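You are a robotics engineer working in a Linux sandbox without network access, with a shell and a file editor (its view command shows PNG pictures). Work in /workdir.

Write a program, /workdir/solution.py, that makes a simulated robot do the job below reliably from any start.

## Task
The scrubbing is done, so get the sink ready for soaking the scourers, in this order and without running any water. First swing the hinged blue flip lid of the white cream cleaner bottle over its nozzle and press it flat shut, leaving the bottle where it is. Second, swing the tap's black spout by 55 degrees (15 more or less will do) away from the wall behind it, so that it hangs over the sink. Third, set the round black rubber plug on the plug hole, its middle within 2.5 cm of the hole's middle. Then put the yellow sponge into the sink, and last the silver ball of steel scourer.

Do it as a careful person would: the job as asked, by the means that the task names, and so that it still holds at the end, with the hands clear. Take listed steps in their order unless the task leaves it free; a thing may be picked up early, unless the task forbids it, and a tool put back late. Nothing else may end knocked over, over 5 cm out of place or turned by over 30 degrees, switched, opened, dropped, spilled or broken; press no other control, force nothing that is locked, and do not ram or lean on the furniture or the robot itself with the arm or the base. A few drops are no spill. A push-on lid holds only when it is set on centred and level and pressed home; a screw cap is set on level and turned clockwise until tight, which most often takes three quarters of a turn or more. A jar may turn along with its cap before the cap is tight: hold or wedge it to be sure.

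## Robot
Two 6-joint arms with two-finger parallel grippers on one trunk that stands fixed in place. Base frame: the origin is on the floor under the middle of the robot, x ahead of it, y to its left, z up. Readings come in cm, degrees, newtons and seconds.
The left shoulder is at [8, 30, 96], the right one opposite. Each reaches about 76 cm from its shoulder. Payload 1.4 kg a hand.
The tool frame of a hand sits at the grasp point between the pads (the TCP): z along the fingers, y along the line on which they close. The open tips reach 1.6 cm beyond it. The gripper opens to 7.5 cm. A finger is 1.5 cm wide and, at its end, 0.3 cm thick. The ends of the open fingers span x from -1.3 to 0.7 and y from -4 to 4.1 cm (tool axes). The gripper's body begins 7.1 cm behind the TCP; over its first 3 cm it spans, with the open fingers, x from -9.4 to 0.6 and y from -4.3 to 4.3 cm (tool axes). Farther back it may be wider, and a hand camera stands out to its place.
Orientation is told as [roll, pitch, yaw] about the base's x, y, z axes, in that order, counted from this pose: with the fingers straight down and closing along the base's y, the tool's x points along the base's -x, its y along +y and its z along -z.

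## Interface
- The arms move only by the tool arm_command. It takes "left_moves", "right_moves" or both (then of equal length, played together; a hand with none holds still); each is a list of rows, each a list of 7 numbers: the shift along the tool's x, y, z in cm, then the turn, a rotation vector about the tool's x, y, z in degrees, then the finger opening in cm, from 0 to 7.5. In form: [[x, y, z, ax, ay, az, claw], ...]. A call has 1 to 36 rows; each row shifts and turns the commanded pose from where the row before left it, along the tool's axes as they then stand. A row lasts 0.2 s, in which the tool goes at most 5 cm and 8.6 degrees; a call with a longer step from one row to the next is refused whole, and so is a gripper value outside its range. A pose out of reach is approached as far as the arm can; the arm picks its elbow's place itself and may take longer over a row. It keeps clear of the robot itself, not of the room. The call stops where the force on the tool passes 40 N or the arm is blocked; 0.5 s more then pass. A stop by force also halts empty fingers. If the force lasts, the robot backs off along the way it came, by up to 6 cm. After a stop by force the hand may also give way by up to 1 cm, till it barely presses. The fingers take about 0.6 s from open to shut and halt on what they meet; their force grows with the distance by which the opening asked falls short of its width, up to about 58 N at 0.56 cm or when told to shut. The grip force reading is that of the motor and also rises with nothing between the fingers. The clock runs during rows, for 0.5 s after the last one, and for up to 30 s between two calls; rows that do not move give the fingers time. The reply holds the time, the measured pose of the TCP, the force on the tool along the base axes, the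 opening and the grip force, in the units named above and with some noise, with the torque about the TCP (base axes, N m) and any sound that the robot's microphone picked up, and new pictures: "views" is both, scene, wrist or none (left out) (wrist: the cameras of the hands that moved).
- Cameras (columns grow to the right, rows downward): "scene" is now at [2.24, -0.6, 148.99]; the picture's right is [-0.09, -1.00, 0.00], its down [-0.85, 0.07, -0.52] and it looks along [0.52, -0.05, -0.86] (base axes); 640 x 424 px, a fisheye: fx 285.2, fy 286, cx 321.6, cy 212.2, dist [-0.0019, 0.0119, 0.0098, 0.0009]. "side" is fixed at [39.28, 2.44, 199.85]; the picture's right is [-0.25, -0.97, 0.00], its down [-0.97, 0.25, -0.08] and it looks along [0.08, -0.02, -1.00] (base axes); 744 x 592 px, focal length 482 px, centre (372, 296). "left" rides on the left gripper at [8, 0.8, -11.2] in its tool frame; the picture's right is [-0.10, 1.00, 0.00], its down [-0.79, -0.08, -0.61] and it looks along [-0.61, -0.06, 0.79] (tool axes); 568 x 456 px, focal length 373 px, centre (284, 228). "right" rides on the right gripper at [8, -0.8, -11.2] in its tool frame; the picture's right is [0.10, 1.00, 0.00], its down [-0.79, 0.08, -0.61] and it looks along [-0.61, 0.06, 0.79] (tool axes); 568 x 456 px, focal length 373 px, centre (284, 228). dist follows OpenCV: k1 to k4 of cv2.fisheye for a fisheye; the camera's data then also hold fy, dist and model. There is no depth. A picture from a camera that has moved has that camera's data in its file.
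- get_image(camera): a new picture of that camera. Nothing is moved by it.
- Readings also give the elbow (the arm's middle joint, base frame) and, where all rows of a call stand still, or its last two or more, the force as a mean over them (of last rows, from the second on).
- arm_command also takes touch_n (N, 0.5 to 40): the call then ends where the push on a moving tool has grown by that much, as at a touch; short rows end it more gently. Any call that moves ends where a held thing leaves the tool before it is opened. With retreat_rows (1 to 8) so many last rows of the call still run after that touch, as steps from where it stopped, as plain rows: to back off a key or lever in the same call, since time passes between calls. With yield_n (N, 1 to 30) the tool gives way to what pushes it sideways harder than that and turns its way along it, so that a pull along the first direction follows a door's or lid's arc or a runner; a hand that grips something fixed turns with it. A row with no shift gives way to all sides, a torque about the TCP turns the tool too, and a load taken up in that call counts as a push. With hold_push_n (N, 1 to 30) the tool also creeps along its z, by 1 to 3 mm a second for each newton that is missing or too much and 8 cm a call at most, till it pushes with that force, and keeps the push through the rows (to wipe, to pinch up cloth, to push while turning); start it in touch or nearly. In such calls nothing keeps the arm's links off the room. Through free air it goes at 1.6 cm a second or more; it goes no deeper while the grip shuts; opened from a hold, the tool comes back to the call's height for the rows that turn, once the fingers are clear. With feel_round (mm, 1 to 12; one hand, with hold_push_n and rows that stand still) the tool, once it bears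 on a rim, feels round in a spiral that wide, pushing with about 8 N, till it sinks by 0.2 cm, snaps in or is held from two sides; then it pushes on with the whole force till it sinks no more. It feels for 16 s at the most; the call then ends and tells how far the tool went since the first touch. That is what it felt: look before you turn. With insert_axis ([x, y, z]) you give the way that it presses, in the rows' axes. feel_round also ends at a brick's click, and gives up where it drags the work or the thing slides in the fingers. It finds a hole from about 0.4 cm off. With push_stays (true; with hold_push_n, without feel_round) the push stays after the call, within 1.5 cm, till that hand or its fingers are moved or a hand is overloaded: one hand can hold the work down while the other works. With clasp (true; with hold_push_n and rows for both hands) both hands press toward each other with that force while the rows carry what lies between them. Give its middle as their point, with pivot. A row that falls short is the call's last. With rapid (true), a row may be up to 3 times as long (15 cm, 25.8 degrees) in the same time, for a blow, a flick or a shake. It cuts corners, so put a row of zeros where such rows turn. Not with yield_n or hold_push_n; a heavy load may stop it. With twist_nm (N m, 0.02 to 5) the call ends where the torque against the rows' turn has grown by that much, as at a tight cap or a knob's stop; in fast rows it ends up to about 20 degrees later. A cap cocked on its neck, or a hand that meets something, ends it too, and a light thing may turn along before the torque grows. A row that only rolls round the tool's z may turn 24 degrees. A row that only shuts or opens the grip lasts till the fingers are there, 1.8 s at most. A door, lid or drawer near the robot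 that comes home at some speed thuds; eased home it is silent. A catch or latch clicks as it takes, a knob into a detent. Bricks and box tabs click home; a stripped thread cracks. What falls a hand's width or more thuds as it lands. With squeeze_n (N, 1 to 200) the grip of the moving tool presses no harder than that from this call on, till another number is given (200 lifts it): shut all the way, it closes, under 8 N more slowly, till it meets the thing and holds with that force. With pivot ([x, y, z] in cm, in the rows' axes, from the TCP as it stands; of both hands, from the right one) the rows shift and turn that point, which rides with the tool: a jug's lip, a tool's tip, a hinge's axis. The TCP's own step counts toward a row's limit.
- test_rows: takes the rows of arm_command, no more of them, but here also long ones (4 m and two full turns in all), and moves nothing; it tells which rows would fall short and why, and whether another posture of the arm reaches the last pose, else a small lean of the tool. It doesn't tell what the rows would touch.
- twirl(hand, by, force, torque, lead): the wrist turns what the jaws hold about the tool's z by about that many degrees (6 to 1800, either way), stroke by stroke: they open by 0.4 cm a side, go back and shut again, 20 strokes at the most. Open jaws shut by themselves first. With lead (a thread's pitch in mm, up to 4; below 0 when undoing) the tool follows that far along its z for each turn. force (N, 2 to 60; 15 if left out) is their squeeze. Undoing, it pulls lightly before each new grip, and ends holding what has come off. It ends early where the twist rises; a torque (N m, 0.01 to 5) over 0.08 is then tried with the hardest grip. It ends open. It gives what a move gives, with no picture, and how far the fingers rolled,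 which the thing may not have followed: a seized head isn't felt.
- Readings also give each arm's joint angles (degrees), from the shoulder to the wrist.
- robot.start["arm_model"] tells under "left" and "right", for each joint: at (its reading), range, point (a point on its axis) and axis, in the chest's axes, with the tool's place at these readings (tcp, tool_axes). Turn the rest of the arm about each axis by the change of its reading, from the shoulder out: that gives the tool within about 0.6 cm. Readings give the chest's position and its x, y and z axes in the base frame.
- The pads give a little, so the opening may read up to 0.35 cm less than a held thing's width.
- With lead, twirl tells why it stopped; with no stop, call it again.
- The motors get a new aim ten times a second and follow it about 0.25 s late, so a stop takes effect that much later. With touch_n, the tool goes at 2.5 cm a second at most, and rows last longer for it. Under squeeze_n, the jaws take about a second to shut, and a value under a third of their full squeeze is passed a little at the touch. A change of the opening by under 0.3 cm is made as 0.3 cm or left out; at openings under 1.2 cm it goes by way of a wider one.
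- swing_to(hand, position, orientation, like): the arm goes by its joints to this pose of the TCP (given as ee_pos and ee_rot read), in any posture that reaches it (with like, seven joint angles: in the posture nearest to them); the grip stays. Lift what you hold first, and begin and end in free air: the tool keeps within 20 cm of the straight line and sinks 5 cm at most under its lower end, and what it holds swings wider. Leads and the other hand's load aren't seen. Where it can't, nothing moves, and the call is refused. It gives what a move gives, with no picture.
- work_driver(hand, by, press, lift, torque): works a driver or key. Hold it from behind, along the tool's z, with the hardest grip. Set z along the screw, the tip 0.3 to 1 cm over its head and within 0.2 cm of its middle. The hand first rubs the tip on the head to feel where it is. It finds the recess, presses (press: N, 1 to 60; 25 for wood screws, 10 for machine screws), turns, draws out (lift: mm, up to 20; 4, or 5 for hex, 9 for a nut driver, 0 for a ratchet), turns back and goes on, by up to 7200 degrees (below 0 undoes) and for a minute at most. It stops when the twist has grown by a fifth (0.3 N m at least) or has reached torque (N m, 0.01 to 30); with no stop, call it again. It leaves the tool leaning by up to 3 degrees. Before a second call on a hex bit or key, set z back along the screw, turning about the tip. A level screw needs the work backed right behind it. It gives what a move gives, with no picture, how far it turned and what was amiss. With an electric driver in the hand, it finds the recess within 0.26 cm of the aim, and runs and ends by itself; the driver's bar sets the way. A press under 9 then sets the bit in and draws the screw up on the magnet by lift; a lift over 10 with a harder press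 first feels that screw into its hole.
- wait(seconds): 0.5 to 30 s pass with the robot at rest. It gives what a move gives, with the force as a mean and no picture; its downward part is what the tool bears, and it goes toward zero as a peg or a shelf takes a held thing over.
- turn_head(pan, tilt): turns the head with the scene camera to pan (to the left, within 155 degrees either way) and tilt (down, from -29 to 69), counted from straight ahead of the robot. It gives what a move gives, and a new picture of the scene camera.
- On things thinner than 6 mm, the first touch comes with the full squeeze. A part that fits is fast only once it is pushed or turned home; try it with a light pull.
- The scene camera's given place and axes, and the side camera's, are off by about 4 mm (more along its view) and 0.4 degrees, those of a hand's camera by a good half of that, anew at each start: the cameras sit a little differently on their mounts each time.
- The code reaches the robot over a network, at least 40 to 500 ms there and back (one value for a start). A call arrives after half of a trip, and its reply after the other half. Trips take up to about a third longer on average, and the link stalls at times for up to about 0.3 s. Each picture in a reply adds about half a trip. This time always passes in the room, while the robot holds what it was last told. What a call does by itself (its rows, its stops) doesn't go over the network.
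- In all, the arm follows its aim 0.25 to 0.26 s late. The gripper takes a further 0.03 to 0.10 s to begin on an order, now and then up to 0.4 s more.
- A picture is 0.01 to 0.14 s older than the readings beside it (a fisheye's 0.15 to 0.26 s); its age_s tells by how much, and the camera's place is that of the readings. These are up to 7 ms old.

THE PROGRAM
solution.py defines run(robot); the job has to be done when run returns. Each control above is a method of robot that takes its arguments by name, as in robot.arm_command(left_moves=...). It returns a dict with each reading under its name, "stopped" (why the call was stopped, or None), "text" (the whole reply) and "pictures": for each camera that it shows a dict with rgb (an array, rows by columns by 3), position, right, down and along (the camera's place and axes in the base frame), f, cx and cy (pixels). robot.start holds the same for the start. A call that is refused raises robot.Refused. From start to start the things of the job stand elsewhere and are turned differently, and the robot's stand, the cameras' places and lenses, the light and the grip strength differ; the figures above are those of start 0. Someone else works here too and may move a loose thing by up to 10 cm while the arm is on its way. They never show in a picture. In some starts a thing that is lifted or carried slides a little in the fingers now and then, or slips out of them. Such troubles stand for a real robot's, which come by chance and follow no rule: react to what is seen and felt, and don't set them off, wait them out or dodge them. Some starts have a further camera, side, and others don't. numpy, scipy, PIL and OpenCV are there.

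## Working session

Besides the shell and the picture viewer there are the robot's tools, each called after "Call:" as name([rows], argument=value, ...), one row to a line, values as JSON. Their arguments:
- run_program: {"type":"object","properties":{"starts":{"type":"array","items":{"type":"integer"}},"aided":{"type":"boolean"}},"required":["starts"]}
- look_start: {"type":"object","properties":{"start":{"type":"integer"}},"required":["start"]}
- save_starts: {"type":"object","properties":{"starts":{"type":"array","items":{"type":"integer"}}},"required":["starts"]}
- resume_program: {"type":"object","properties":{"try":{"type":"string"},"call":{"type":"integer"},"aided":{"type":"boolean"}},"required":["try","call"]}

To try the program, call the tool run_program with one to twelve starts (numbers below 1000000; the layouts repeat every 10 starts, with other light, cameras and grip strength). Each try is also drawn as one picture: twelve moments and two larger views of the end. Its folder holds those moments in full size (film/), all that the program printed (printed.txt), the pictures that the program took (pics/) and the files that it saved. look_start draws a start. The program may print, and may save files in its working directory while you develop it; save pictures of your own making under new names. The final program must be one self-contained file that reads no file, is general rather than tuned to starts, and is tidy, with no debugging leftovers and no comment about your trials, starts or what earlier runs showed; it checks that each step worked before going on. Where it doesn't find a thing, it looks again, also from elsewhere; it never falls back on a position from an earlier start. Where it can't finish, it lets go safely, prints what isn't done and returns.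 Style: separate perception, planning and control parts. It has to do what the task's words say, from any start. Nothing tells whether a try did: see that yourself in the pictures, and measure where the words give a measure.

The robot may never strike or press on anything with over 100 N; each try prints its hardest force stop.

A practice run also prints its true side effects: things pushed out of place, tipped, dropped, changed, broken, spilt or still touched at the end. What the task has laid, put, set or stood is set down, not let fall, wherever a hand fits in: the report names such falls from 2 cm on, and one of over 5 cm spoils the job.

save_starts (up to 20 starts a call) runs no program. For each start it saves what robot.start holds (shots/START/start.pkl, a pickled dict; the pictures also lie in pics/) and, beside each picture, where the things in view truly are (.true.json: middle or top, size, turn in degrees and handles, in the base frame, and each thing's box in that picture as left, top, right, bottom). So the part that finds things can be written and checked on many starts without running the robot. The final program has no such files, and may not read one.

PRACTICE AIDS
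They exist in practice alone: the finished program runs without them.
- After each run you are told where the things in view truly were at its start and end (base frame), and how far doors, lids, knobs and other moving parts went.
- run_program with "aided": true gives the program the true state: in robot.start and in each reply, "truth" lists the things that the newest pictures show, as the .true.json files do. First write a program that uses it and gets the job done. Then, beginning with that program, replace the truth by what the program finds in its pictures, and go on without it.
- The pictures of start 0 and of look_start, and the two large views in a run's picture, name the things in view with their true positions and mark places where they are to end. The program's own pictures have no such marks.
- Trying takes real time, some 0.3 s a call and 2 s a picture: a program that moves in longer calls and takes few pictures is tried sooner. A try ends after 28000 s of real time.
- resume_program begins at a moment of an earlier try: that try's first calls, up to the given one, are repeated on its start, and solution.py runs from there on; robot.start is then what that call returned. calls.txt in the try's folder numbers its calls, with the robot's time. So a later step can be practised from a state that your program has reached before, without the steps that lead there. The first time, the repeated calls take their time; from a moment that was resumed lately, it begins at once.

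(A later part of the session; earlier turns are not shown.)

```bash
cd /workdir; cat src/40_planning.py src/45_plans.py
```

```text
# ======================================================================================
# Planning
# ======================================================================================

WANTED_GAP = 3.5                        # room between the arm and anything else, where it can be had
LEAST_SLACK = 0.9                       # reach that is kept in hand for corrections
FULL_OPENING = 7.5
LIFT = 4.0                              # a thing is raised and lowered straight over this height


class ArmModel:
    """Closed-form kinematics of one arm, and the spheres that cover it."""

    def __init__(self, description, chest, side):
        points = np.array(description["point"]) + chest
        axes = np.array(description["tool_axes"])
        wrist = points[6] + axes[2] * ((points[5] - points[6]) @ axes[2])
        self.side = side
        self.foot = points[0] * [1, 1, 0]
        self.shoulder = np.array([apart(points[1], points[0]), points[1][2]])
        self.upper = np.linalg.norm(points[3] - points[1])
        self.fore = np.linalg.norm(points[4] - points[3])
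        self.link = np.linalg.norm(wrist - points[4])
        self.wrist_in_tool = axes @ (wrist - chest - description["tcp"])
        self.ranges = np.delete(description["range"], 2, axis=0)
        bend = np.arccos((points[3] - points[1]) @ (points[4] - points[3]) / (self.upper * self.fore))
        self.crank = description["at"][3] - np.degrees(bend)

    def facing(self, point):
        return float(bearing(np.asarray(point)[:3] - self.foot))

    def chain(self, poses):
        """The joints' angles; a point on the axis and the axis of the first four; the reach to spare."""
        axes = tool_axes(poses)
        wrist = poses[..., :3] + axes @ self.wrist_in_tool
        swing = bearing(wrist - self.foot)
        out, across = heading(swing), heading(swing + 90.0)
        fingers = axes[..., 2]
        pitch = np.arctan2(np.sum(fingers * out, -1), fingers[..., 2]) % (2 * np.pi)
        link = np.sin(pitch)[..., None] * out + np.cos(pitch)[..., None] * UP
        shoulder, end = self.foot + self.shoulder[0] * out + self.shoulder[1] * UP, wrist - self.link * link
        span = np.linalg.norm(end - shoulder, axis=-1)

        def corner(a, b, opposite):
            return np.arccos(np.clip((a ** 2 + b ** 2 - opposite ** 2) / (2 * a * b), -1, 1))

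        lean = np.arctan2(np.sum((end - shoulder) * out, -1), (end - shoulder)[..., 2])
        lean -= corner(self.upper, span, self.fore)
        bend = np.pi - corner(self.upper, self.fore, span) + np.radians(self.crank)
        nod = np.pi / 2 + np.arcsin(np.clip(np.sum(fingers * across, -1), -1, 1))
        roll = np.pi - np.arccos(np.clip(np.sum(np.cross(link, across) * axes[..., 0], -1), -1, 1))
        angles = np.degrees(np.stack([np.radians(swing), lean, bend, pitch - lean - bend, nod, roll], axis=-1))
        elbow = shoulder + self.upper * (np.sin(lean)[..., None] * out + np.cos(lean)[..., None] * UP)
        return (angles, np.stack([self.foot + 0 * end, shoulder, elbow, end], axis=-2),
                np.stack([UP + 0 * end, across, across, across], axis=-2), self.upper + self.fore - span)

    def slack(self, poses):
        """How far the arm is from full stretch in cm, or from a joint's end in steps of 5 degrees."""
        angles, _, _, spare = self.chain(poses)
        margins = np.minimum(angles - self.ranges[:, 0], self.ranges[:, 1] - angles)
        return np.minimum(spare, margins[..., 1:].min(axis=-1) / 5.0)

    def cover(self, poses, opening, load):
        """Spheres over hand, arm and load (x, y, z, radius in the tool frame)."""
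        rows = [(*self.wrist_in_tool, 4.0), (-4.4, 0, -12.5, 3.6), (2.0, 0, -14, 1.2), (5.0, 0, -13, 1.2),
                (8.6, 0.8 if self.side == "left" else -0.8, -12, 2.0), *load]
        for s in (-1, 1):
            y = s * opening / 2
            rows += [(-0.3, y + 0.2 * s, 0.9, 0.6), (-0.8, y + 0.5 * s, -2, 1.3),
                     (-1.4, y + 1.1 * s, -5, 1.9), (-4.6, y + 1.1 * s, -5.8, 1.9), (-7.8, y + 1.1 * s, -7.0, 2.1),
                     (-2.0, 2.3 * s, -9, 2.7), (-7.0, 2.3 * s, -9, 2.7)]
        rows = np.array(rows, dtype=float)
        hand = poses[..., None, :3] + np.einsum("...ij,kj->...ki", tool_axes(poses), rows[:, :3])
        _, joints, axes, _ = self.chain(poses)
        elbow, end, wrist, across = joints[..., 2:3, :], joints[..., 3:, :], hand[..., :1, :], axes[..., 3:, :]
        share = np.linspace(0.0, 1.0, 6)[:, None]
        forearm = elbow + share * (end - elbow) + np.cross(end - elbow, across) / self.fore * np.array(
            [[0.5], [3.5], [3.5], [2.7], [1.5], [0.0]])
        motor = wrist + np.cross(wrist - end, across) / self.link * np.array([[4.0], [7.3]])
        radii = np.concatenate([rows[:, 3], [6.0, 5.0, 4.5, 4.2, 4.5, 4.8], [4.2, 4.5]])
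        return np.concatenate([hand, forearm, motor], axis=-2), radii


def free_space(kitchen, points, ignore=()):
    """The distance from points to the nearest obstacle."""
    x, y, z = np.moveaxis(kitchen.to_unit(points), -1, 0)
    top = COUNTER_Z + np.clip(y - UNIT_Y[1], 0.0, 2.0)
    q = np.stack([kitchen.past_rim(points) + BOWL_FILLET, FLOOR_Z + BOWL_FILLET - z], axis=-1)
    cavity = BOWL_FILLET - np.linalg.norm(np.maximum(q, 0), axis=-1) - np.minimum(q.max(-1), 0)
    room = np.minimum.reduce([np.maximum.reduce([z - top, UNIT_X[0] - x, cavity]),
                              UNIT_X[1] - x, y - SIDE_WALL_Y])
    for a, b, radius in kitchen.capsules(ignore):
        share = np.clip((points - a) @ (b - a) / ((b - a) @ (b - a)), 0.0, 1.0)
        room = np.minimum(room, np.linalg.norm(points - a - share[..., None] * (b - a), axis=-1) - radius)
    return room


def hazard(arm, kitchen, poses, opening, ignore=(), load=()):
    """A cost for each pose: it grows as room or reach runs out, and is endless where they do."""
    (centres, radii), slack = arm.cover(poses, opening, load), arm.slack(poses)
    gaps = free_space(kitchen, centres, ignore) - radii
    cost = np.sum(np.maximum(WANTED_GAP - gaps, 0.0) ** 2, axis=-1) / 4
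    cost += 5 * np.sum(np.maximum(1.2 - gaps[..., radii > 1.8], 0.0) ** 2, axis=-1)
    cost += 3 * np.maximum(2.2 - slack, 0.0) ** 2
    if load:                            # what slips out should land on the unit, not on the floor
        cost += np.maximum(UNIT_X[0] + 8.0 - kitchen.to_unit(poses[..., :3])[..., 0], 0.0) ** 2 / 4
    return np.where((gaps.min(-1) < -0.3) | (slack < LEAST_SLACK), np.inf, cost)


def plan_way(arm, kitchen, start, goal, opening, load=(), ignore=()):
    """The poses of the cheapest clear way to the goal, or None; where the usual stops give none, more are added."""
    stops = [backed_off(end, back, up) + [0, 0, 0, 0, lean] for end, (back, up, lean) in product((start, goal), (
        (0, 4, 0), (0, 9, 8), (0, 16, 22), (6, 1, 0), (12, 3, 0), (8, 9, 0), (4, 15, 0)))]
    for radius, swing, (z, tilt) in product((27, 36, 45), (-8, 8, 24, 40, 56), ((95, 32), (102, 45), (115, 72))):
        yaw = swing if arm.side == "right" else -swing
        stops.append(pose_at(arm.foot + radius * heading(yaw) + z * UP, yaw, tilt))
    scatter = np.random.default_rng(0).uniform([-8, -14, 0, -15, -5], [8, 14, 20, 15, 35], (240, 5))
    more = np.linspace(start, goal, len(scatter)) + scatter
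    more = more[np.argsort(hazard(arm, kitchen, more, opening, ignore, load))[:80]]
    way_through = partial(cheapest_way, arm, kitchen, opening, load, ignore)
    return way_through(np.array([start, goal, *stops])) or way_through(np.array([start, goal, *stops, *more]))


def cheapest_way(arm, kitchen, opening, load, ignore, nodes):
    """The cheapest chain of straight, clear moves from the first of some poses to the second, or None."""
    usable = np.isfinite(hazard(arm, kitchen, nodes, opening, ignore, load))
    usable[:2] = True
    nodes = nodes[usable]
    first, second = np.triu_indices(len(nodes), 1)
    length = pose_gap(nodes[first], nodes[second])
    first, second, length = (v[length < 30] for v in (first, second, length))
    share = (np.arange(10)[:, None] + 0.5) / 10
    poses = nodes[first][:, None] * (1 - share) + nodes[second][:, None] * share
    cost = hazard(arm, kitchen, poses, opening, ignore, load)
    leaving = (first == 0)[:, None] & (share.T * length[:, None] < 2.5)
    cost[leaving] = np.minimum(cost[leaving], 30.0)
    graph = np.zeros((len(nodes), len(nodes)))
    graph[first, second] = np.nan_to_num(2.0 + length * (1.0 + cost.mean(-1)), posinf=0.0)
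    total, before = dijkstra(graph, directed=False, indices=0, return_predecessors=True)
    if not np.isfinite(total[1]):
        return None
    way, node = [], 1
    while node != 0:
        way.append(nodes[node])
        node = before[node]
    return way[::-1]



def cheapest(options):
    """The plan of the (cost, plan) pair that costs least, or None if none can be done."""
    cost, plan = min(options, key=lambda option: option[0], default=(np.inf, None))
    return plan if np.isfinite(cost) else None


def rest_pose(arm):
    """Folded back and to the side, out of the head camera's view of the sink."""
    yaw = 25.0 if arm.side == "left" else -8.0
    return pose_at(arm.foot + 29 * heading(yaw) + 108 * UP, yaw, 60.0)


def plan_lookout(arm, kitchen, target):
    """A pose from which the hand's camera looks down on a point from afar, or None."""
    poses = np.array([pose_at(target, arm.facing(target) + skew, tilt)
                      for skew, tilt in product((-30, -15, 0, 15, 30), (-15, -5, 5, 15, 25))])
    poses[:, :3] += tool_axes(poses) @ [8.0, 0.0, -24.0]
    return cheapest(zip(hazard(arm, kitchen, poses, FULL_OPENING) + poses[:, 4] / 5, poses))


def lid_poses(bottle, yaw, tilt):
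    """The open fingers take the lid between them; the flat inside of the far one carries it over.

    That finger's lower edge bears on the lid well away from the hinge, where a light push turns it.
    """
    back, across = heading(bottle.yaw), heading(yaw + 90.0)
    to_tcp = 1.1 * UP - np.sign(back @ across) * FULL_OPENING / 2 * across - 0.2 * heading(yaw)
    sweep = [pose_at(bottle.on_lid(2.6, LID_THICKNESS, angle) + to_tcp, yaw, tilt)
             for angle in np.linspace(bottle.angle, 0.0, 9)]
    if bottle.angle > 70.0:
        behind = shifted(sweep[0], (2.0 + abs(back @ heading(yaw))) * back - 0.4 * UP)
    else:
        behind = shifted(sweep[0], 1.5 * back + 2.0 * UP)
    return {"view": backed_off(pose_at(bottle.top + back + 1.5 * UP, yaw, tilt), 7.5),
            "beside": backed_off(behind, 4.5), "behind": behind, "sweep": sweep,
            "clear": [shifted(sweep[-1], 3.0 * UP), backed_off(sweep[-1], 5.5, 3.0)]}


def plan_lid(arms, kitchen):
    """The arm, yaw and tilt with which to shut the lid."""
    options = []
    for arm, side, skew, tilt in product(arms, (-90, 90), range(-45, 46, 5), (75, 82, 89, 96)):
        yaw = wrap(kitchen.bottle.yaw + side + skew)
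        poses = np.vstack(list(lid_poses(kitchen.bottle, yaw, tilt).values()))
        cost = hazard(arm, kitchen, poses, FULL_OPENING, ("lid",)).max() + (skew / 12) ** 2 + abs(tilt - 85) / 10
        options.append((cost + 3 * (arm.side == "left"), (arm.side, yaw, tilt)))
    return cheapest(options)


def spout_poses(spout, swing, yaw, tilt):
    """The hand holds the nozzle and carries it round, turning half as far as the spout."""
    return [backed_off(pose_at(replace(spout, yaw=spout.yaw + turn).nozzle(102.0), yaw + turn / 2, tilt), 0.3)
            for turn in np.linspace(0.0, swing, 8)]


def plan_spout(arms, kitchen, swing):
    """The arm, yaw and tilt with which to swing the spout; its distance is unsure, so a near miss is tried."""
    options = []
    for arm, skew, tilt in product(arms, range(-30, 31, 5), range(86, 105, 3)):
        yaw = arm.facing(kitchen.spout.nozzle(0.0)) + skew
        poses = spout_poses(kitchen.spout, swing, yaw, tilt)
        poses = np.array([backed_off(pose, back) for pose in poses for back in (2.5, 7.0)])
        cost = hazard(arm, kitchen, poses, 5.0, ("spout",)).max() + (skew / 20) ** 2 + abs(tilt - 90) / 10
        cost += 3 * max(5.0 - arm.slack(poses[0]), 0.0)
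        options.append((cost, (arm.side, yaw, tilt)))
    return cheapest(options)


@dataclass
class Grip:
    """How one kind of thing is held."""
    opening: float
    squeeze: float
    height: float                       # of the TCP over the thing's underside
    tilt: float                         # the best one
    least_gap: float                    # of fingers that have a firm hold
    droop: float = 0.0                  # how far it may hang down, per cm from the fingers


GRIPS = {"plug": Grip(opening=5.0, squeeze=25, height=2.6, tilt=30, least_gap=0.5),
         "sponge": Grip(opening=FULL_OPENING, squeeze=8, height=1.8, tilt=38, least_gap=0.0, droop=0.25),
         "scourer": Grip(opening=FULL_OPENING, squeeze=10, height=2.5, tilt=35, least_gap=0.8)}
LAST_SPOT = (1.0, -8.5)                 # in the unit's frame, well clear of the nozzle: kept free for the scourer


@dataclass
class Grasp:
    """The hand that takes a thing, and how it is turned."""
    side: str
    yaw: float
    tilt: float


class Load:
    """A thing in the hand, as it lies there at one pose."""

    def __init__(self, thing, pose):
        self.name, self.tilt = thing.name, pose[4]
        self.offset = (thing.base - pose[:3]) @ turn_z(pose[3])
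        radius, height = SIZES[thing.name]
        ring = thing.base + circle(radius - height / 2, height / 2, 6) - pose[:3]
        ring[:, 2] -= GRIPS[thing.name].droop * np.hypot(ring[:, 0], ring[:, 1])
        self.spheres = [(*centre, height / 2) for centre in ring @ tool_axes(pose)]

    def pose_for(self, spot, yaw, tilt):
        """The hand's pose that brings the thing to rest on a spot."""
        return pose_at(spot - turn_z(yaw) @ self.offset, yaw, tilt)


def sponge_corners(sponge):
    """For each corner of the sponge: where it is, and the heading from it into the sponge."""
    x, y, inward = (np.array(SPONGE_CORNERS) * ([1, -1, -1] if sponge.flipped else 1)).T
    offsets = leaning(np.stack([x, y, 0 * x], axis=-1) @ turn_z(sponge.yaw).T, np.array([sponge.lean]))[0]
    return list(zip(sponge.base + offsets, wrap(sponge.yaw + inward)))


def grasp_pose(thing, grasp):
    """The plug is held by its knob, the scourer round its middle, the sponge by the corner that faces the hand."""
    if thing.name == "sponge":
        tip, inward = min(sponge_corners(thing), key=lambda corner: abs(wrap(corner[1] - grasp.yaw)))
        point = tip + 2.8 * heading(inward) - 0.5 * heading(grasp.yaw)
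    else:
        point = thing.base - 0.3 * heading(grasp.yaw)
    return pose_at(point + GRIPS[thing.name].height * UP, grasp.yaw, grasp.tilt)


def view_pose(pose):
    """From here the hand's camera has a clear sight of what the hand will have at that pose."""
    return backed_off(pose, 6.0, 0.8)


def entry_pose(pose):
    """From here the fingers slide forward round a thing, so that they can't land on top of it."""
    return shifted(pose, 0.7 * UP - 2.8 * heading(pose[3]))


def lifted_pose(pose):
    return shifted(pose, LIFT * UP - 0.8 * heading(pose[3]))


def ranked_grasps(arm, kitchen, thing):
    """The grasps of a thing that this arm can make, the best first."""
    grip, radial = GRIPS[thing.name], arm.facing(thing.base)
    if thing.name == "sponge":
        yaws = [(wrap(inward + skew), (skew / 7) ** 2)
                for (_, inward), skew in product(sponge_corners(thing), range(-28, 29, 7))]
    else:
        yaws = [(radial + skew, 0.0) for skew in range(-105, 106, 15)]
    options = []
    for (yaw, cost), tilt in product(yaws, range(6, 60, 3)):
        grasp = Grasp(arm.side, yaw, tilt)
        pose = grasp_pose(thing, grasp)
        poses = np.array([view_pose(pose), entry_pose(pose), pose, lifted_pose(pose)])
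        if arm.slack(poses).min() >= LEAST_SLACK:
            cost += hazard(arm, kitchen, poses, grip.opening, (thing.name,)).sum()
            options.append((cost + (wrap(yaw - radial) / 35) ** 2 + ((tilt - grip.tilt) / 10) ** 2, grasp))
    return [grasp for cost, grasp in sorted(options, key=lambda option: option[0]) if np.isfinite(cost)]


def room_around(kitchen, name, spots):
    """How far a thing at each spot would be from the other loose things."""
    return np.min([np.linalg.norm(spots - other.base, axis=-1) - SIZES[name][0] - SIZES[other.name][0]
                   for other in kitchen.things.values() if other.name != name] + [np.full(len(spots), 9.0)], axis=0)


def goal_spots(kitchen, name):
    """Where a thing may end: the plug on the plug hole, the others on the bowl's floor."""
    if name == "plug":
        return kitchen.drain[None]
    spots = np.array([(x, y, FLOOR_Z) for x, y in product(np.arange(-7, 10, 2.0), np.arange(-8.5, 9, 2.125))])
    if name == "sponge":
        spots = spots[np.linalg.norm(spots[:, :2] - LAST_SPOT, axis=1) > SIZES[name][0] + SCOURER_RADIUS + 2.0]
    spots = kitchen.from_unit(spots)
    return spots[kitchen.past_rim(spots) < -SIZES[name][0] - 2.0]


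def counter_spots(kitchen, name):
    """Where a thing may be put aside: on the near part of the drainboard, which both arms reach."""
    radius = SIZES[name][0]
    spots = kitchen.from_unit([(x, y, COUNTER_Z) for x, y in product(range(-22, -5, 3), range(22, 44, 3))])
    return spots[(kitchen.past_rim(spots) > radius) & (kitchen.to_unit(spots)[:, 0] > UNIT_X[0] + radius + 2)]


def plan_place(arm, kitchen, load, spots):
    """The best of some spots and the hand's yaw and tilt for setting a load down there, or None."""
    room = room_around(kitchen, load.name, spots)
    options = [(spot, arm.facing(spot) + skew, tilt, 4 * max(3.5 - gap, 0.0) ** 2 + (skew / 30) ** 2)
               for (spot, gap), skew, tilt in product(zip(spots, room), range(-45, 46, 15), range(10, 56, 5))
               if gap > 0.5]
    if not options:
        return None
    poses = np.array([load.pose_for(*option[:3]) for option in options])
    opening = GRIPS[load.name].opening
    costs = (np.array([option[3] for option in options]) + ((poses[:, 4] - load.tilt) / 6) ** 2
             + hazard(arm, kitchen, shifted(poses, 0.3 * UP), opening, (load.name,))
             + hazard(arm, kitchen, shifted(poses, LIFT * UP), opening, (load.name,), load.spheres)
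             + hazard(arm, kitchen, np.array([view_pose(pose) for pose in poses]), opening, (load.name,)))
    return cheapest(zip(costs, (option[:3] for option in options)))


def plan_drain_view(arm, kitchen):
    """A pose for looking at the plug hole, much like the one in which the plug is set on it."""
    stances = list(product(range(-30, 46, 15), range(20, 50, 5)))
    poses = np.array([view_pose(pose_at(kitchen.drain + 2 * UP, arm.facing(kitchen.drain) + skew, tilt))
                      for skew, tilt in stances])
    costs = [((skew - 15) / 30) ** 2 + ((tilt - GRIPS["plug"].tilt) / 6) ** 2 for skew, tilt in stances]
    return cheapest(zip(costs + hazard(arm, kitchen, poses, FULL_OPENING), poses))


def free_drop(kitchen, load, pose):
    """How far a load is above the counter or the bowl's floor."""
    base = pose[:3] + turn_z(pose[3]) @ load.offset
    return max(base[2] - (FLOOR_Z if kitchen.past_rim(base) < 0.0 else COUNTER_Z), 0.0)


def spots_for(kitchen, name, side):
    """The right hand takes a thing to its goal; the left, which doesn't reach into the bowl, brings it nearer."""
    return goal_spots(kitchen, name) if side == "right" else counter_spots(kitchen, name)


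def plan_transfer(arms, kitchen, thing):
    """The best grasp that a hand gets to and with which it can set the thing down again, or None."""
    for arm in sorted(arms, key=lambda arm: arm.side != "right"):
        for grasp in ranked_grasps(arm, kitchen, thing)[:10]:
            pose = grasp_pose(thing, grasp)
            if (plan_way(arm, kitchen, rest_pose(arm), view_pose(pose), GRIPS[thing.name].opening)
                    and plan_place(arm, kitchen, Load(thing, pose), spots_for(kitchen, thing.name, arm.side))):
                return grasp
    return None
```

```bash
cd /workdir; cat src/50_control.py src/60_job.py
```

```text
# ======================================================================================
# Control
# ======================================================================================

HEAD_POSES = [(-3, 50), (12, 55), (-22, 55)]        # pan, tilt
JOINT_LAG = np.array([[-0.25, -0.75, -0.5, -0.45],  # degrees by which the first four joints trail,
                      [0.25, 0.55, 0.5, 0.45]])     # going backward and going forward
ROW_SHIFT, ROW_TURN = 4.8, 8.3                      # the most that a row may ask
EMPTY_GAP = 0.1                                     # shut fingers with nothing between them read less


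class Mishap(Exception):
    """A step didn't go as planned; the message tells what was seen or felt."""


class Hand:
    """One arm: turns poses into rows, and follows the readings.

    Friction keeps each soft joint behind its aim, so the aim leads the goal, joint by joint.
    """

    def __init__(self, robot, side):
        self.robot, self.side = robot, side
        self.arm = ArmModel(robot.start["arm_model"][side], np.array(robot.start["chest position"]), side)
        self._read(robot.start)
        self._aim_at_readings()
        self.opening = min(self.gap, FULL_OPENING)
        self.camera_shift = np.zeros(3)
        self.clicked = False
        self.load = None

    def _read(self, reply):
        rotation = Rotation.from_euler("xyz", reply[f"{self.side}_ee_rot"], degrees=True)
        self.axes = rotation.as_matrix() @ FINGERS_DOWN
        yaw = wrap(bearing(self.axes[:, 1]) - 90.0)
        tilt = np.degrees(np.arctan2(self.axes[:, 2] @ heading(yaw), -self.axes[2, 2]))
        self.pose = pose_at(reply[f"{self.side}_ee_pos"], yaw, tilt)
        self.gap = reply[f"{self.side}_finger_gap"]

    def _aim_at_readings(self):
        self.goal, self.lead = self.pose.copy(), np.zeros(4)
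        self.aim = (self.pose[:3].copy(), self.axes.copy())

    def _row_to(self, pose):
        """The row that takes the goal on to a pose."""
        angles, points, axes, _ = self.arm.chain(np.array([self.goal, pose]))
        self.lead = np.clip(self.lead + 8.0 * (angles[1] - angles[0])[:4], *JOINT_LAG)
        turns = np.radians(self.lead)[:, None] * axes[1]
        (place, frame), aim = self.aim, pose[:3] + np.cross(turns, pose[:3] - points[1]).sum(axis=0)
        shift = (aim - place) @ frame
        turn = Rotation.from_matrix(frame.T @ Rotation.from_rotvec(turns.sum(axis=0)).as_matrix() @ tool_axes(pose))
        shift *= ROW_SHIFT / max(np.linalg.norm(shift), ROW_SHIFT)
        turn = turn.as_rotvec(degrees=True) * ROW_TURN / max(np.degrees(turn.magnitude()), ROW_TURN)
        self.goal = pose
        self.aim = place + frame @ shift, frame @ Rotation.from_rotvec(turn, degrees=True).as_matrix()
        return [float(v) for v in (*shift, *turn, self.opening)]

    def _play(self, poses, **options):
        """Sends one row for each pose; gives the reason if the robot ended early."""
        for first in range(0, len(poses), 36):
            rows, before = [], []
            for pose in poses[first:first + 36]:
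                before.append((self.goal, self.lead, self.aim))
                rows.append(self._row_to(pose))
            try:
                reply = self.robot.arm_command(**{f"{self.side}_moves": rows}, **options)
            except self.robot.Refused as refusal:
                self.goal, self.lead, self.aim = before[0]
                return str(refusal)
            self._read(reply)
            self.clicked |= "click" in reply["text"]
            if reply["stopped"]:
                self._aim_at_readings()
                return reply["stopped"]
            last_row = re.search(r"out of reach.*?row (\d+)", reply["text"])
            if last_row:
                self.goal, self.lead, self.aim = before[int(last_row[1]) - 1]
                return "the arm doesn't reach that far" if pose_gap(self.goal, poses[-1]) > 1.5 else None
        return None

    @property
    def shortfall(self):
        """From where the hand is to where it should be."""
        return self.goal[:3] - self.pose[:3]

    @property
    def held_up(self):
        """Whether the hand stays further above its goal than friction alone would keep it."""
        return self.shortfall[2] < -0.8

    def true_up(self):
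        """In free air: takes out the drift that a pose out of reach leaves in the robot's own aim."""
        drift = Rotation.from_matrix(self.axes @ tool_axes(self.goal).T)
        if np.linalg.norm(self.shortfall) > 0.7 or np.degrees(drift.magnitude()) > 2.0:
            self.aim = (self.aim[0] - self.shortfall, drift.as_matrix() @ self.aim[1])
            self._play([self.goal] * 3)

    def holds_load(self):
        """The fingers' gap tells; but they can shut all the way on the soft sponge and still hold it."""
        if self.load is None:
            return False
        return self.gap > EMPTY_GAP or self.load.name == "sponge" and shows_sponge_at(self.look(), self.pose[:3])

    def follow(self, way, step=2.5):
        """Moves through poses, gently at both ends, by at most `step` cm a row."""
        corners = np.array([self.goal, *way])
        done = np.concatenate([[0.0], np.cumsum(pose_gap(corners[:-1], corners[1:]) + 1e-6)])
        count = int(np.ceil(done[-1] / step)) + (2 if done[-1] > step else 0)
        pace = np.minimum(np.minimum(np.arange(1, count + 1), np.arange(count, 0, -1)), 2.5)
        marks = np.cumsum(pace) / pace.sum() * done[-1]
        poses = np.stack([np.interp(marks, done, column) for column in corners.T], axis=-1)
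        for _ in range(5):
            stopped = self._play(poses)
            if not stopped:
                return
            if "held thing" not in stopped or not self._still_holding():
                break
            poses = poses[np.argmin(pose_gap(poses, self.pose)):]
        raise Mishap(stopped)

    def _still_holding(self):
        """A thing that only shifts in the fingers can also stop a move."""
        self._read(self.robot.wait(seconds=1.5))
        return self.holds_load()

    def move_by(self, shift, step=1.0):
        self.follow([shifted(self.goal, shift)], step)

    def slide_in(self, run_up, pose):
        """Comes to a pose from a run-up; where the fingers scrape along, it comes again a little higher."""
        self.follow([run_up, pose], 0.7)
        if self.held_up:
            rise = -self.shortfall[2] * UP
            self.follow([shifted(pose, rise + UP), shifted(run_up, rise), shifted(pose, rise)], 0.7)

    def lower(self, depth):
        """Goes straight down by so much, or till the hand is held up by what lies beneath it."""
        for _ in range(int(np.ceil(depth))):
            if self.held_up:
                break
            self.move_by(-depth / np.ceil(depth) * UP, 0.5)

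    def set_fingers(self, opening, squeeze=200):
        """Opens or shuts the fingers where the hand stands, and waits till they are at rest."""
        self.opening = float(opening)
        for _ in range(4):
            gap, stopped = self.gap, self._play([self.goal] * 3, squeeze_n=squeeze)
            if not stopped and min(abs(self.gap - gap), abs(self.gap - opening)) < 0.15:
                break

    def look(self):
        """A picture of the hand's camera."""
        camera = Camera(self.robot.get_image(camera=self.side)["pictures"][self.side])
        camera.position += self.axes @ self.camera_shift
        camera.hidden = finger_mask(camera, self.pose, self.gap)
        return camera

    def calibrate(self):
        """Finds where the camera sits on the hand, from the open fingers in its picture."""
        self.set_fingers(FULL_OPENING)
        shift = fit_fingers(self.look(), self.pose, self.gap)
        if shift is not None:
            self.camera_shift += shift
        return shift is not None


class Overview:
    """The cameras that see the whole sink: the head's, and the room's where there is one."""

    def __init__(self, robot, hands):
        self.robot, self.hands, self.head_pose = robot, hands, None

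    def _take(self, name):
        camera = Camera(self.robot.get_image(camera=name)["pictures"][name])
        for hand in self.hands:
            camera.hidden |= sphere_mask(camera, *hand.arm.cover(hand.pose, hand.gap, ()))
        return camera

    def views(self):
        """Pictures, one by one, each from another place or direction."""
        for pan, tilt in HEAD_POSES:
            if self.head_pose != (pan, tilt):
                self.robot.turn_head(pan=pan, tilt=tilt)
                self.robot.wait(seconds=0.5)
                self.head_pose = (pan, tilt)
            yield self._take("scene")
        if "side" in self.robot.start["pictures"]:
            yield self._take("side")


# ======================================================================================
# The job
# ======================================================================================

BOTTLE_TOLERANCE = 1.0
SPOUT_SWING, SPOUT_TOLERANCE = 55.0, 9.0
SPOUT_OVERSWING = 1.05                  # the nozzle trails the hand that carries it
PLUG_TOLERANCE = 1.5
ATTEMPTS = 8


def first_found(find, cameras):
    """What a finder sees in the first picture in which it sees anything, or None."""
    return next((found for found in map(find, cameras) if found is not None), None)


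class Job:
    """Each step either ends with a check that it worked, or raises a Mishap and is tried anew."""

    def __init__(self, robot):
        self.hands = {side: Hand(robot, side) for side in ("left", "right")}
        self.arms = [hand.arm for hand in self.hands.values()]
        self.overview = Overview(robot, self.hands.values())
        self.kitchen = None
        self.spout_goal = None
        self.drain_view = None          # a pose of the right hand, and the plug hole as seen from it
        self.drain_seen = None
        self.lid_shut = False
        self.set_down = set()           # the things that a hand has set down at their goals

    # ---- finding things ----

    def views(self):
        """Pictures from the head and the room, and then from a hand that is held over the unit."""
        yield from self.overview.views()
        hand = self.hands["right"]
        for target in self.kitchen.from_unit([(-6, 0, FLOOR_Z), (-14, 28, COUNTER_Z), (0, 28, COUNTER_Z)]):
            pose = plan_lookout(hand.arm, self.kitchen, target)
            if pose is not None:
                self.travel(hand, pose)
                camera = hand.look()
                yield camera.shrunk(5.0 / camera.pixels_per_cm(target))

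    def survey(self):
        """Brings the places of the loose things up to date, as far as the head's camera shows them."""
        camera = next(self.overview.views())
        self.kitchen.bottle = self.kitchen.bottle or find_bottle(camera, self.kitchen)
        found = {name: find(camera, self.kitchen) for name, find in FINDERS.items()}
        self.kitchen.things.update({name: thing for name, thing in found.items() if thing})
        return found

    def locate(self, what, find):
        found = first_found(lambda camera: find(camera, self.kitchen), self.views())
        if found is None:
            raise Mishap(f"the {what} is in none of the pictures")
        return found

    def locate_thing(self, name):
        self.kitchen.things[name] = self.survey()[name] or self.locate(name, FINDERS[name])
        return self.kitchen.things[name]

    @staticmethod
    def inspect(hand, what, fit, *expected):
        """A close look with the hand's camera at something that should lie before it."""
        found = first_found(lambda _: fit(hand.look(), *expected), range(2))
        if found is None:
            raise Mishap(f"the hand's camera doesn't show the {what} where it was")
        return found

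    def find_again(self, hand, thing, span):
        """A thing as the hand's camera has it, provided it is still about where it was."""
        seen = self.inspect(hand, thing.name, FITTERS[thing.name], thing, span)
        if apart(seen.base, thing.base) > 1.3 * span:
            raise Mishap(f"the {thing.name} is no longer where it was")
        return seen

    # ---- getting about ----

    def travel(self, hand, goal, opening=None):
        """Goes to a pose by a clear way; the fingers are set first."""
        if opening is not None and opening != hand.opening:
            hand.set_fingers(opening)
        load = (hand.load.spheres, (hand.load.name,)) if hand.load else ()
        way = plan_way(hand.arm, self.kitchen, hand.pose, goal, max(hand.gap, 3.0), *load)
        if way is None:
            raise Mishap("there is no clear way for the arm")
        hand.follow(way, 1.8 if hand.load else 2.5)

    def park(self):
        """Takes both hands out of the way; a hand that is hemmed in first draws back."""
        for hand in self.hands.values():
            for _ in range(4):
                if pose_gap(hand.pose, rest_pose(hand.arm)) < 4.0:
                    break
                try:
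                    self.travel(hand, rest_pose(hand.arm))
                    hand.true_up()
                except Mishap:
                    hand.follow([backed_off(hand.goal, 2.5, 1.5)], 1.0)

    def let_go(self):
        """After a mishap: lowers a load onto what lies beneath it, and opens the fingers."""
        for hand in self.hands.values():
            if hand.holds_load():
                with suppress(Mishap):
                    hand.lower(free_drop(self.kitchen, hand.load, hand.pose))
                hand.set_fingers(GRIPS[hand.load.name].opening)
            elif hand.opening == 0.0:
                hand.set_fingers(4.0)
            hand.load = None

    # ---- the steps ----

    def get_ready(self):
        self.kitchen = first_found(find_unit, self.overview.views())
        if self.kitchen is None:
            raise Mishap("the sink is in none of the pictures")
        self.survey()
        self.park()
        self.kitchen = first_found(find_unit, self.overview.views()) or self.kitchen
        self.survey()
        for hand in self.hands.values():
            if not hand.calibrate():
                hand.follow([rest_pose(hand.arm) + [0, 0, 0, 0, 15]])
                hand.calibrate()
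        away_from_wall = np.sign(wrap(self.kitchen.yaw + 180.0 - self.kitchen.spout.yaw))
        self.spout_goal = self.kitchen.spout.yaw + SPOUT_SWING * away_from_wall

    def fold_lid(self, hand, bottle, poses):
        """Pushes the lid over in short strokes, and gives way as soon as the bottle goes along."""
        passed = [poses["beside"], poses["behind"]]
        hand.follow(passed, 0.7)
        sweep = poses["sweep"]
        for stroke in ([(poses["behind"] + sweep[0]) / 2], sweep[:2], sweep[2:4], sweep[4:6]):
            hand.follow(stroke, 0.5)
            seen = fit_bottle(hand.look(), bottle)
            if seen is None or (bottle.top - seen.top) @ heading(bottle.yaw) > BOTTLE_TOLERANCE:
                hand.follow(passed[::-1], 0.5)
                raise Mishap("the bottle's cap doesn't stay in its place")
            self.kitchen.bottle.angle = min(seen.angle, OPEN_LID)
            passed += stroke
        hand.follow(sweep[6:], 0.5)

    def shut_lid(self):
        if self.lid_shut:
            return
        bottle = self.kitchen.bottle = self.locate("cleaner", find_bottle)
        plan = plan_lid(self.arms, self.kitchen)
        if plan is None:
            raise Mishap("the lid is out of reach")
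        hand, stance = self.hands[plan[0]], plan[1:]
        self.travel(hand, lid_poses(bottle, *stance)["view"], FULL_OPENING)
        bottle = self.inspect(hand, "cap", fit_bottle, bottle)
        hand.clicked = False
        for depth in (1.2, 1.6, 2.0):
            hand.follow([lid_poses(bottle, *stance)["beside"]], 1.2)
            if bottle.angle > 70.0:
                bottle = self.inspect(hand, "cap", fit_bottle, bottle)
            poses = lid_poses(bottle, *stance)
            self.fold_lid(hand, bottle, poses)
            while not hand.clicked and hand.goal[2] > poses["sweep"][-1][2] - depth:
                hand.move_by(-0.3 * UP)
            hand.follow([*poses["clear"], poses["view"]], 1.2)
            bottle = self.inspect(hand, "cap", fit_bottle, bottle)
            self.kitchen.bottle.angle = bottle.angle
            self.lid_shut = bottle.angle < 12.0 if hand.clicked else bottle.angle < 3.0 and depth == 2.0
            if self.lid_shut:
                return
        raise Mishap(f"the lid still stands {bottle.angle:.0f} degrees open")

    def spout_error(self):
        self.kitchen.spout = self.locate("spout", find_spout)
        return wrap(self.spout_goal - self.kitchen.spout.yaw)

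    def swing_spout(self):
        swing = self.spout_error()
        if abs(swing) < SPOUT_TOLERANCE:
            return
        swing *= SPOUT_OVERSWING
        spout, plan = self.kitchen.spout, plan_spout(self.arms, self.kitchen, swing)
        if plan is None:
            raise Mishap("the spout is out of reach")
        hand, poses = self.hands[plan[0]], spout_poses(spout, swing, *plan[1:])
        self.travel(hand, backed_off(poses[0], 7.0), 6.0)
        for back in (3.5, 0.0):
            error = self.inspect(hand, "nozzle", fit_nozzle, spout) - spout.nozzle(np.mean(NOZZLE_Z))
            spout = replace(spout, pivot=spout.pivot + error)
            poses = spout_poses(spout, swing, *plan[1:])
            hand.follow([backed_off(poses[0], back)], 0.8)
        hand.set_fingers(0.0, 20)
        try:
            if abs(hand.gap - 2 * NOZZLE_RADIUS) > 0.8:
                raise Mishap("the fingers didn't shut on the nozzle")
            hand.follow(poses[1:], 1.0)
        finally:
            self.kitchen.spout.yaw += wrap(bearing(hand.pose[:3] - spout.pivot) - spout.yaw)
            hand.set_fingers(6.0)
            hand.follow([backed_off(hand.goal, 7.0)], 1.2)
        self.park()
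        swing = self.spout_error()
        if abs(swing) >= SPOUT_TOLERANCE:
            raise Mishap(f"the spout is still {abs(swing):.0f} degrees from its goal")

    def pick(self, thing, grasp):
        """Looks anew at each stage of the approach, since the thing may have been moved."""
        hand, grip = self.hands[grasp.side], GRIPS[thing.name]
        self.travel(hand, view_pose(grasp_pose(thing, grasp)), grip.opening)
        thing = self.find_again(hand, thing, 3.0)
        hand.follow([entry_pose(grasp_pose(thing, grasp))], 0.8)
        thing = self.find_again(hand, thing, 1.5)
        pose = grasp_pose(thing, grasp)
        hand.slide_in(entry_pose(pose), pose)
        self.find_again(hand, thing, 1.5)
        hand.set_fingers(0.0, grip.squeeze)
        hand.load = Load(thing, hand.pose)
        if hand.gap < grip.least_gap:
            raise Mishap(f"the fingers have no firm hold of the {thing.name}")
        hand.follow([shifted(hand.goal, LIFT / 2 * UP), lifted_pose(hand.goal)], 0.8)
        self.check_hold(hand)
        return hand

    @staticmethod
    def check_hold(hand):
        if not hand.holds_load():
            raise Mishap(f"the {hand.load.name} has left the fingers")

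    def put(self, hand, spots, error):
        """Sets the load down on one of the spots; `error` is how far off the hand finds them."""
        load = hand.load
        plan = plan_place(hand.arm, self.kitchen, load, spots)
        if plan is None:
            raise Mishap(f"there is no room to set the {load.name} down")
        spot, yaw, tilt = plan
        pose = load.pose_for(spot + error, yaw, tilt)
        self.travel(hand, shifted(pose, LIFT * UP))
        hand.follow([shifted(pose, 1.5 * UP)], 0.7)
        self.check_hold(hand)
        hand.lower(1.7)
        hand.set_fingers(GRIPS[load.name].opening)
        hand.load = None
        self.kitchen.things[load.name] = Thing(load.name, spot)
        hand.follow([entry_pose(hand.goal), view_pose(hand.goal)], 0.8)

    def transfer(self, thing):
        """Takes a thing to its goal; one that only the left hand reaches is first brought nearer."""
        grasp = plan_transfer(self.arms, self.kitchen, thing)
        if grasp is None:
            raise Mishap(f"the {thing.name} is out of reach")
        self.set_down.discard(thing.name)
        hand = self.pick(thing, grasp)
        spots = spots_for(self.kitchen, thing.name, hand.side)
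        if hand.side == "left":
            self.put(hand, spots, np.zeros(3))
            raise Mishap(f"the {thing.name} had to be brought nearer to the right hand")
        self.put(hand, spots, self.drain_seen - self.kitchen.drain)
        self.set_down.add(thing.name)

    def sight_drain(self):
        """Finds the plug hole with the right hand's camera, while nothing covers it."""
        hand, drain = self.hands["right"], self.kitchen.drain
        self.drain_view = plan_drain_view(hand.arm, self.kitchen)
        if self.drain_view is None:
            raise Mishap("the plug hole is out of reach")
        self.travel(hand, self.drain_view, FULL_OPENING)
        self.drain_seen = self.inspect(hand, "plug hole", fit_drain, drain)
        self.park()

    def plug_error(self):
        """How far the plug's middle is from the hole's, both seen from the same pose."""
        hand = self.hands["right"]
        self.travel(hand, self.drain_view, FULL_OPENING)
        return self.inspect(hand, "plug", plug_off_drain, self.drain_seen)

    def set_plug(self):
        if self.drain_seen is None:
            self.sight_drain()
        plug = self.locate_thing("plug")
        if "plug" in self.set_down and np.linalg.norm(plug.base - self.kitchen.drain) < PLUG_TOLERANCE:
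            return
        if "plug" not in self.set_down or apart(plug.base, self.kitchen.drain) > 3.0:
            self.transfer(plug)
        error = self.plug_error()
        if error > PLUG_TOLERANCE:
            self.set_down.discard("plug")
            raise Mishap(f"the plug lies {error:.1f} cm beside the hole")

    def lay_in_sink(self, name):
        """A thing that has slipped into the bowl is taken up again and set down, if a hand gets at it."""
        thing = self.locate_thing(name)
        if self.kitchen.in_bowl(thing) and (name in self.set_down or not plan_transfer(self.arms, self.kitchen, thing)):
            return
        self.transfer(thing)
        self.park()
        if not self.kitchen.in_bowl(self.locate_thing(name)):
            raise Mishap(f"the {name} lies outside the sink")

    def carry_out(self, step):
        """Tries a step until it works; tells whether it did."""
        for _ in range(ATTEMPTS):
            try:
                if self.kitchen:
                    self.park()
                step()
                return True
            except Mishap as mishap:
                print(f"Starting the step anew: {mishap}")
                self.let_go()
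        return False


def run(robot):
    job = Job(robot)
    steps = [("shut the cleaner's lid", job.shut_lid),
             ("swing the spout over the sink", job.swing_spout),
             ("set the plug on the plug hole", job.set_plug),
             ("put the sponge into the sink", partial(job.lay_in_sink, "sponge")),
             ("put the steel scourer into the sink", partial(job.lay_in_sink, "scourer"))]
    left = steps
    if job.carry_out(job.get_ready):
        left = list(dropwhile(lambda step: job.carry_out(step[1]), steps))
        if not left:                    # a second round checks that all still holds, and mends what doesn't
            left = [step for step in steps if not job.carry_out(step[1])]
        with suppress(Mishap):
            job.park()
    print("Not done: " + "; ".join(words for words, _ in left) if left else "All done.")
```

```bash
cd /workdir; cat dev/hooks.py dev/x_drop.py dev/h2.py dev/fits.py dev/ed.py; ls runs/023_start130 runs/023_start130/pics | head -60
```

```text
# ---------------- development hooks ----------------
import pickle as _pk, sys as _sys
np.set_printoptions(precision=2, suppress=True, linewidth=200)
_D = []; _T = [0.0]; _Q = []; _L = []
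import builtins as _b
def _log(*a): _L.append(' '.join(str(x) for x in a))
def print(*a): _log(*a); _b.print(f'[{_T[0]:.0f}]', *a)
_search = search
def search(*a, **k):
    r = _search(*a, **k); _Q.append(round(r[1], 2)); return r
def _short(r):
    if isinstance(r, Thing): return f"{r.base} yaw {r.yaw:.0f}{' F' if r.flipped else ''}"
    if isinstance(r, Bottle): return f"{r.top} yaw {r.yaw:.0f} angle {r.angle:.1f}"
    if isinstance(r, Spout): return f"{r.pivot} yaw {r.yaw:.1f}"
    if isinstance(r, Kitchen): return f"{r.drain} yaw {r.yaw:.1f} spout {_short(r.spout)}"
    return str(r)
def _wrap(name):
    f = globals()[name]
    def g(*a, **k):
        _Q.clear(); r = f(*a, **k)
        _log(f"  [{_T[0]:.0f}] {name} -> {_short(r)} q={_Q[-2:]}")
        if isinstance(a[0], Camera):
            c = a[0]
            _D.append((name, dict(c.__dict__, rgb=c.rgb.astype(np.uint8)), [_plain(x) for x in a[1:]], _plain(r), _T[0]))
        return r
    globals()[name] = g
    for table in (FINDERS, FITTERS):
        for key in table:
            if table[key] is f: table[key] = g
def _plain(x):
    if isinstance(x, (Thing, Bottle, Spout, Kitchen)): return (type(x).__name__, {k: _plain(v) for k, v in x.__dict__.items()})
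    if isinstance(x, dict): return {k: _plain(v) for k, v in x.items()}
    return copy(x)
for _n in "find_unit find_spout find_bottle find_plug find_sponge find_scourer fit_fingers fit_bottle fit_nozzle fit_plug fit_sponge fit_scourer fit_drain plan_lid plan_spout plan_transfer plan_place plan_lookout plan_drain_view shows_sponge_at".split(): _wrap(_n)
_rd = Hand._read
def _read(self, reply):
    _rd(self, reply); _T[0] = reply['t']
    extra = [l for l in reply.get('text', '').split('\n') if any(w in l.lower() for w in ('sound', 'click', 'thud', 'reach', 'stop'))]
    _log(f"[{reply['t']:.0f}] {self.side} {self.pose} short {self.shortfall if hasattr(self, 'goal') else ''} gap {self.gap} grip {reply[self.side + '_grasp_force']} F {reply[self.side + '_wrist_force']} {reply.get('stopped') or ''} {extra or ''}")
Hand._read = _read
_hl = Hand.holds_load
def _holds(self):
    if self.load and self.load.name == "sponge" and self.gap > EMPTY_GAP: shows_sponge_at(self.look(), self.pose[:3])
    return _hl(self)
Hand.holds_load = _holds
_run = run
def run(robot):
    try: _run(robot)
    finally: _pk.dump(_D, open('fits.pkl', 'wb')); open('log.txt', 'w').write('\n'.join(_L) + '\n')

_dropped = set(); _travel = Job.travel
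def _travel_drop(self, hand, goal, opening=None):
    if hand.load and hand.load.name not in _dropped:
        _dropped.add(hand.load.name)
        rng = np.random.default_rng(int(abs(self.kitchen.drain[0]) * 1e4) + len(_dropped))
        way = plan_way(hand.arm, self.kitchen, hand.pose, goal, max(hand.gap, 3.0), hand.load.spheres, (hand.load.name,))
        corners = np.array([hand.goal, *way]); done = np.concatenate([[0], np.cumsum(pose_gap(corners[:-1], corners[1:]))])
        at = rng.uniform(0.25, 0.85) * done[-1]
        stop = np.array([np.interp(at, done, c) for c in corners.T])
        hand.follow([*corners[1:][done[1:] < at], stop], 1.8)
        hand.set_fingers(7.5); hand.set_fingers(0.0)
        print('DROPPED', hand.load.name, 'at', self.kitchen.to_unit(hand.pose[:3]))
        raise Mishap('dropped on purpose')
    return _travel(self, hand, goal, opening)
Job.travel = _travel_drop
import sys; sys.path.insert(0,'/workdir/dev')
from fits import *
ims=[]
lo,hi=(float(v) for v in (sys.argv[3].split(',') if len(sys.argv)>3 else (0,1e9)))
for x in fits(sys.argv[1],*sys.argv[2].split(',')):
    if lo<=x[5]<=hi: ims.append(label((x[2].rgb.astype(np.uint8) if x[1].startswith('shows') else draw(*x))[:300],f'{x[0]} {x[1]} {x[5]:.0f}'))
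sheet(ims[:30],5,'/workdir/tmp/m.png',0.68)
import sys; sys.path.insert(0,'/workdir/dev')
from data import *
S=lib()
def unplain(x):
    if isinstance(x,tuple) and len(x)==2 and isinstance(x[0],str) and x[0] in('Thing','Bottle','Spout','Kitchen'):
        return getattr(S,x[0])(**{k:unplain(v) for k,v in x[1].items()})
    if isinstance(x,dict): return {k:unplain(v) for k,v in x.items()}
    return x
def fits(pat,*names):
    for f in sorted(glob.glob(f'/workdir/runs/{pat}/fits.pkl')):
        for name,c,args,r,t in pickle.load(open(f,'rb')):
            if name in names:
                cam=S.Camera.__new__(S.Camera); cam.__dict__.update(c); cam.rgb=cam.rgb.astype(np.float32)
                yield f.split('/')[-2],name,cam,[unplain(a) for a in args],unplain(r),t
def draw(run,name,c,args,f,t,zoom=1):
    im=cv2.resize(c.rgb.astype(np.uint8),None,fx=zoom,fy=zoom,interpolation=cv2.INTER_CUBIC)
    def dots(P,col=(255,0,0)):
        for a in c.project(np.asarray(P)).reshape(-1,2): cv2.circle(im,tuple(int(round((v+.5)*zoom-.5)) for v in a),1,col,-1)
    if f is not None:
        if name.endswith('plug'): dots(f.base+S.circle(2.9,.3)); dots(f.base+S.circle(.92,2.65,10))
        if name.endswith('scourer'): dots(S.ball_rims(c,f.base[None]+[0,0,1.7]))
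        if name.endswith('sponge'): [dots(x) for x in S.sponge_patches(c,f,f.lean)]
        if name.endswith('drain'): dots(f+S.circle(3.6))
        if name.endswith('nozzle'): dots(f+S.circle(1.3,-4.25,12)); dots(f+S.circle(1.4,4.25,12))
        if name.endswith('bottle'): [dots(x) for x in S.cap_patches(c,f)]
        if name.endswith('spout'): dots(f.line(19))
    return im
if __name__=='__main__':
    ims=[]
    for x in fits(sys.argv[1],*sys.argv[2].split(',')):
        lo,hi=(float(v) for v in (sys.argv[3].split(',') if len(sys.argv)>3 else (0,1e9)))
        if lo<=x[5]<=hi: ims.append(label(draw(*x)[:330],f'{x[0]} {x[1]} {x[5]:.0f}'))
    sheet(ims[:20],4,'/workdir/tmp/m.png',0.85)
def sub(p,*pairs):
    p='/workdir/'+p; s=open(p).read()
    for a,b in pairs:
        assert s.count(a)==1,(p,a,s.count(a))
        s=s.replace(a,b)
    open(p,'w').write(s)
def cut(p,a,b,new):
    p='/workdir/'+p; s=open(p).read(); i=s.index(a); j=s.index(b,i)
    open(p,'w').write(s[:i]+new+s[j:])
runs/023_start130:
calls.txt
film
film.png
fits.pkl
log.txt
pics
printed.txt
solution.py

runs/023_start130/pics:
000_left.json
000_left.png
000_right.json
000_right.png
000_scene.json
000_scene.png
000_side.json
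000_side.png
001_scene.json
001_scene.png
003_scene.json
003_scene.png
004_scene.json
004_scene.png
009_scene.json
009_scene.png
010_scene.json
010_scene.png
012_left.json
012_left.png
015_right.json
015_right.png
016_scene.json
016_scene.png
019_right.json
019_right.png
021_right.json
021_right.png
025_right.json
025_right.png
028_right.json
028_right.png
030_right.json
030_right.png
033_right.json
033_right.png
037_right.json
037_right.png
040_scene.json
040_scene.png
044_right.json
044_right.png
046_right.json
046_right.png
057_scene.json
057_scene.png
061_right.json
061_right.png
063_scene.json
```

```bash
cd /workdir; cat runs/023_start130/printed.txt | head -40; python dev/h2.py '023_start13[02]' fit_plug,fit_drain
```

```text
[153] Starting the step anew: the hand's camera doesn't show the plug where it was
[199] DROPPED plug at [-6.99  5.29 93.73]
[199] Starting the step anew: dropped on purpose
[220] Starting the step anew: the hand's camera doesn't show the plug where it was
[242] Starting the step anew: the hand's camera doesn't show the plug where it was
[264] Starting the step anew: the hand's camera doesn't show the plug where it was
[283] Starting the step anew: the hand's camera doesn't show the plug where it was
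[304] Starting the step anew: the hand's camera doesn't show the plug where it was
[325] Starting the step anew: the hand's camera doesn't show the plug where it was
[334] Not done: set the plug on the plug hole; put the sponge into the sink; put the steel scourer into the sink
```

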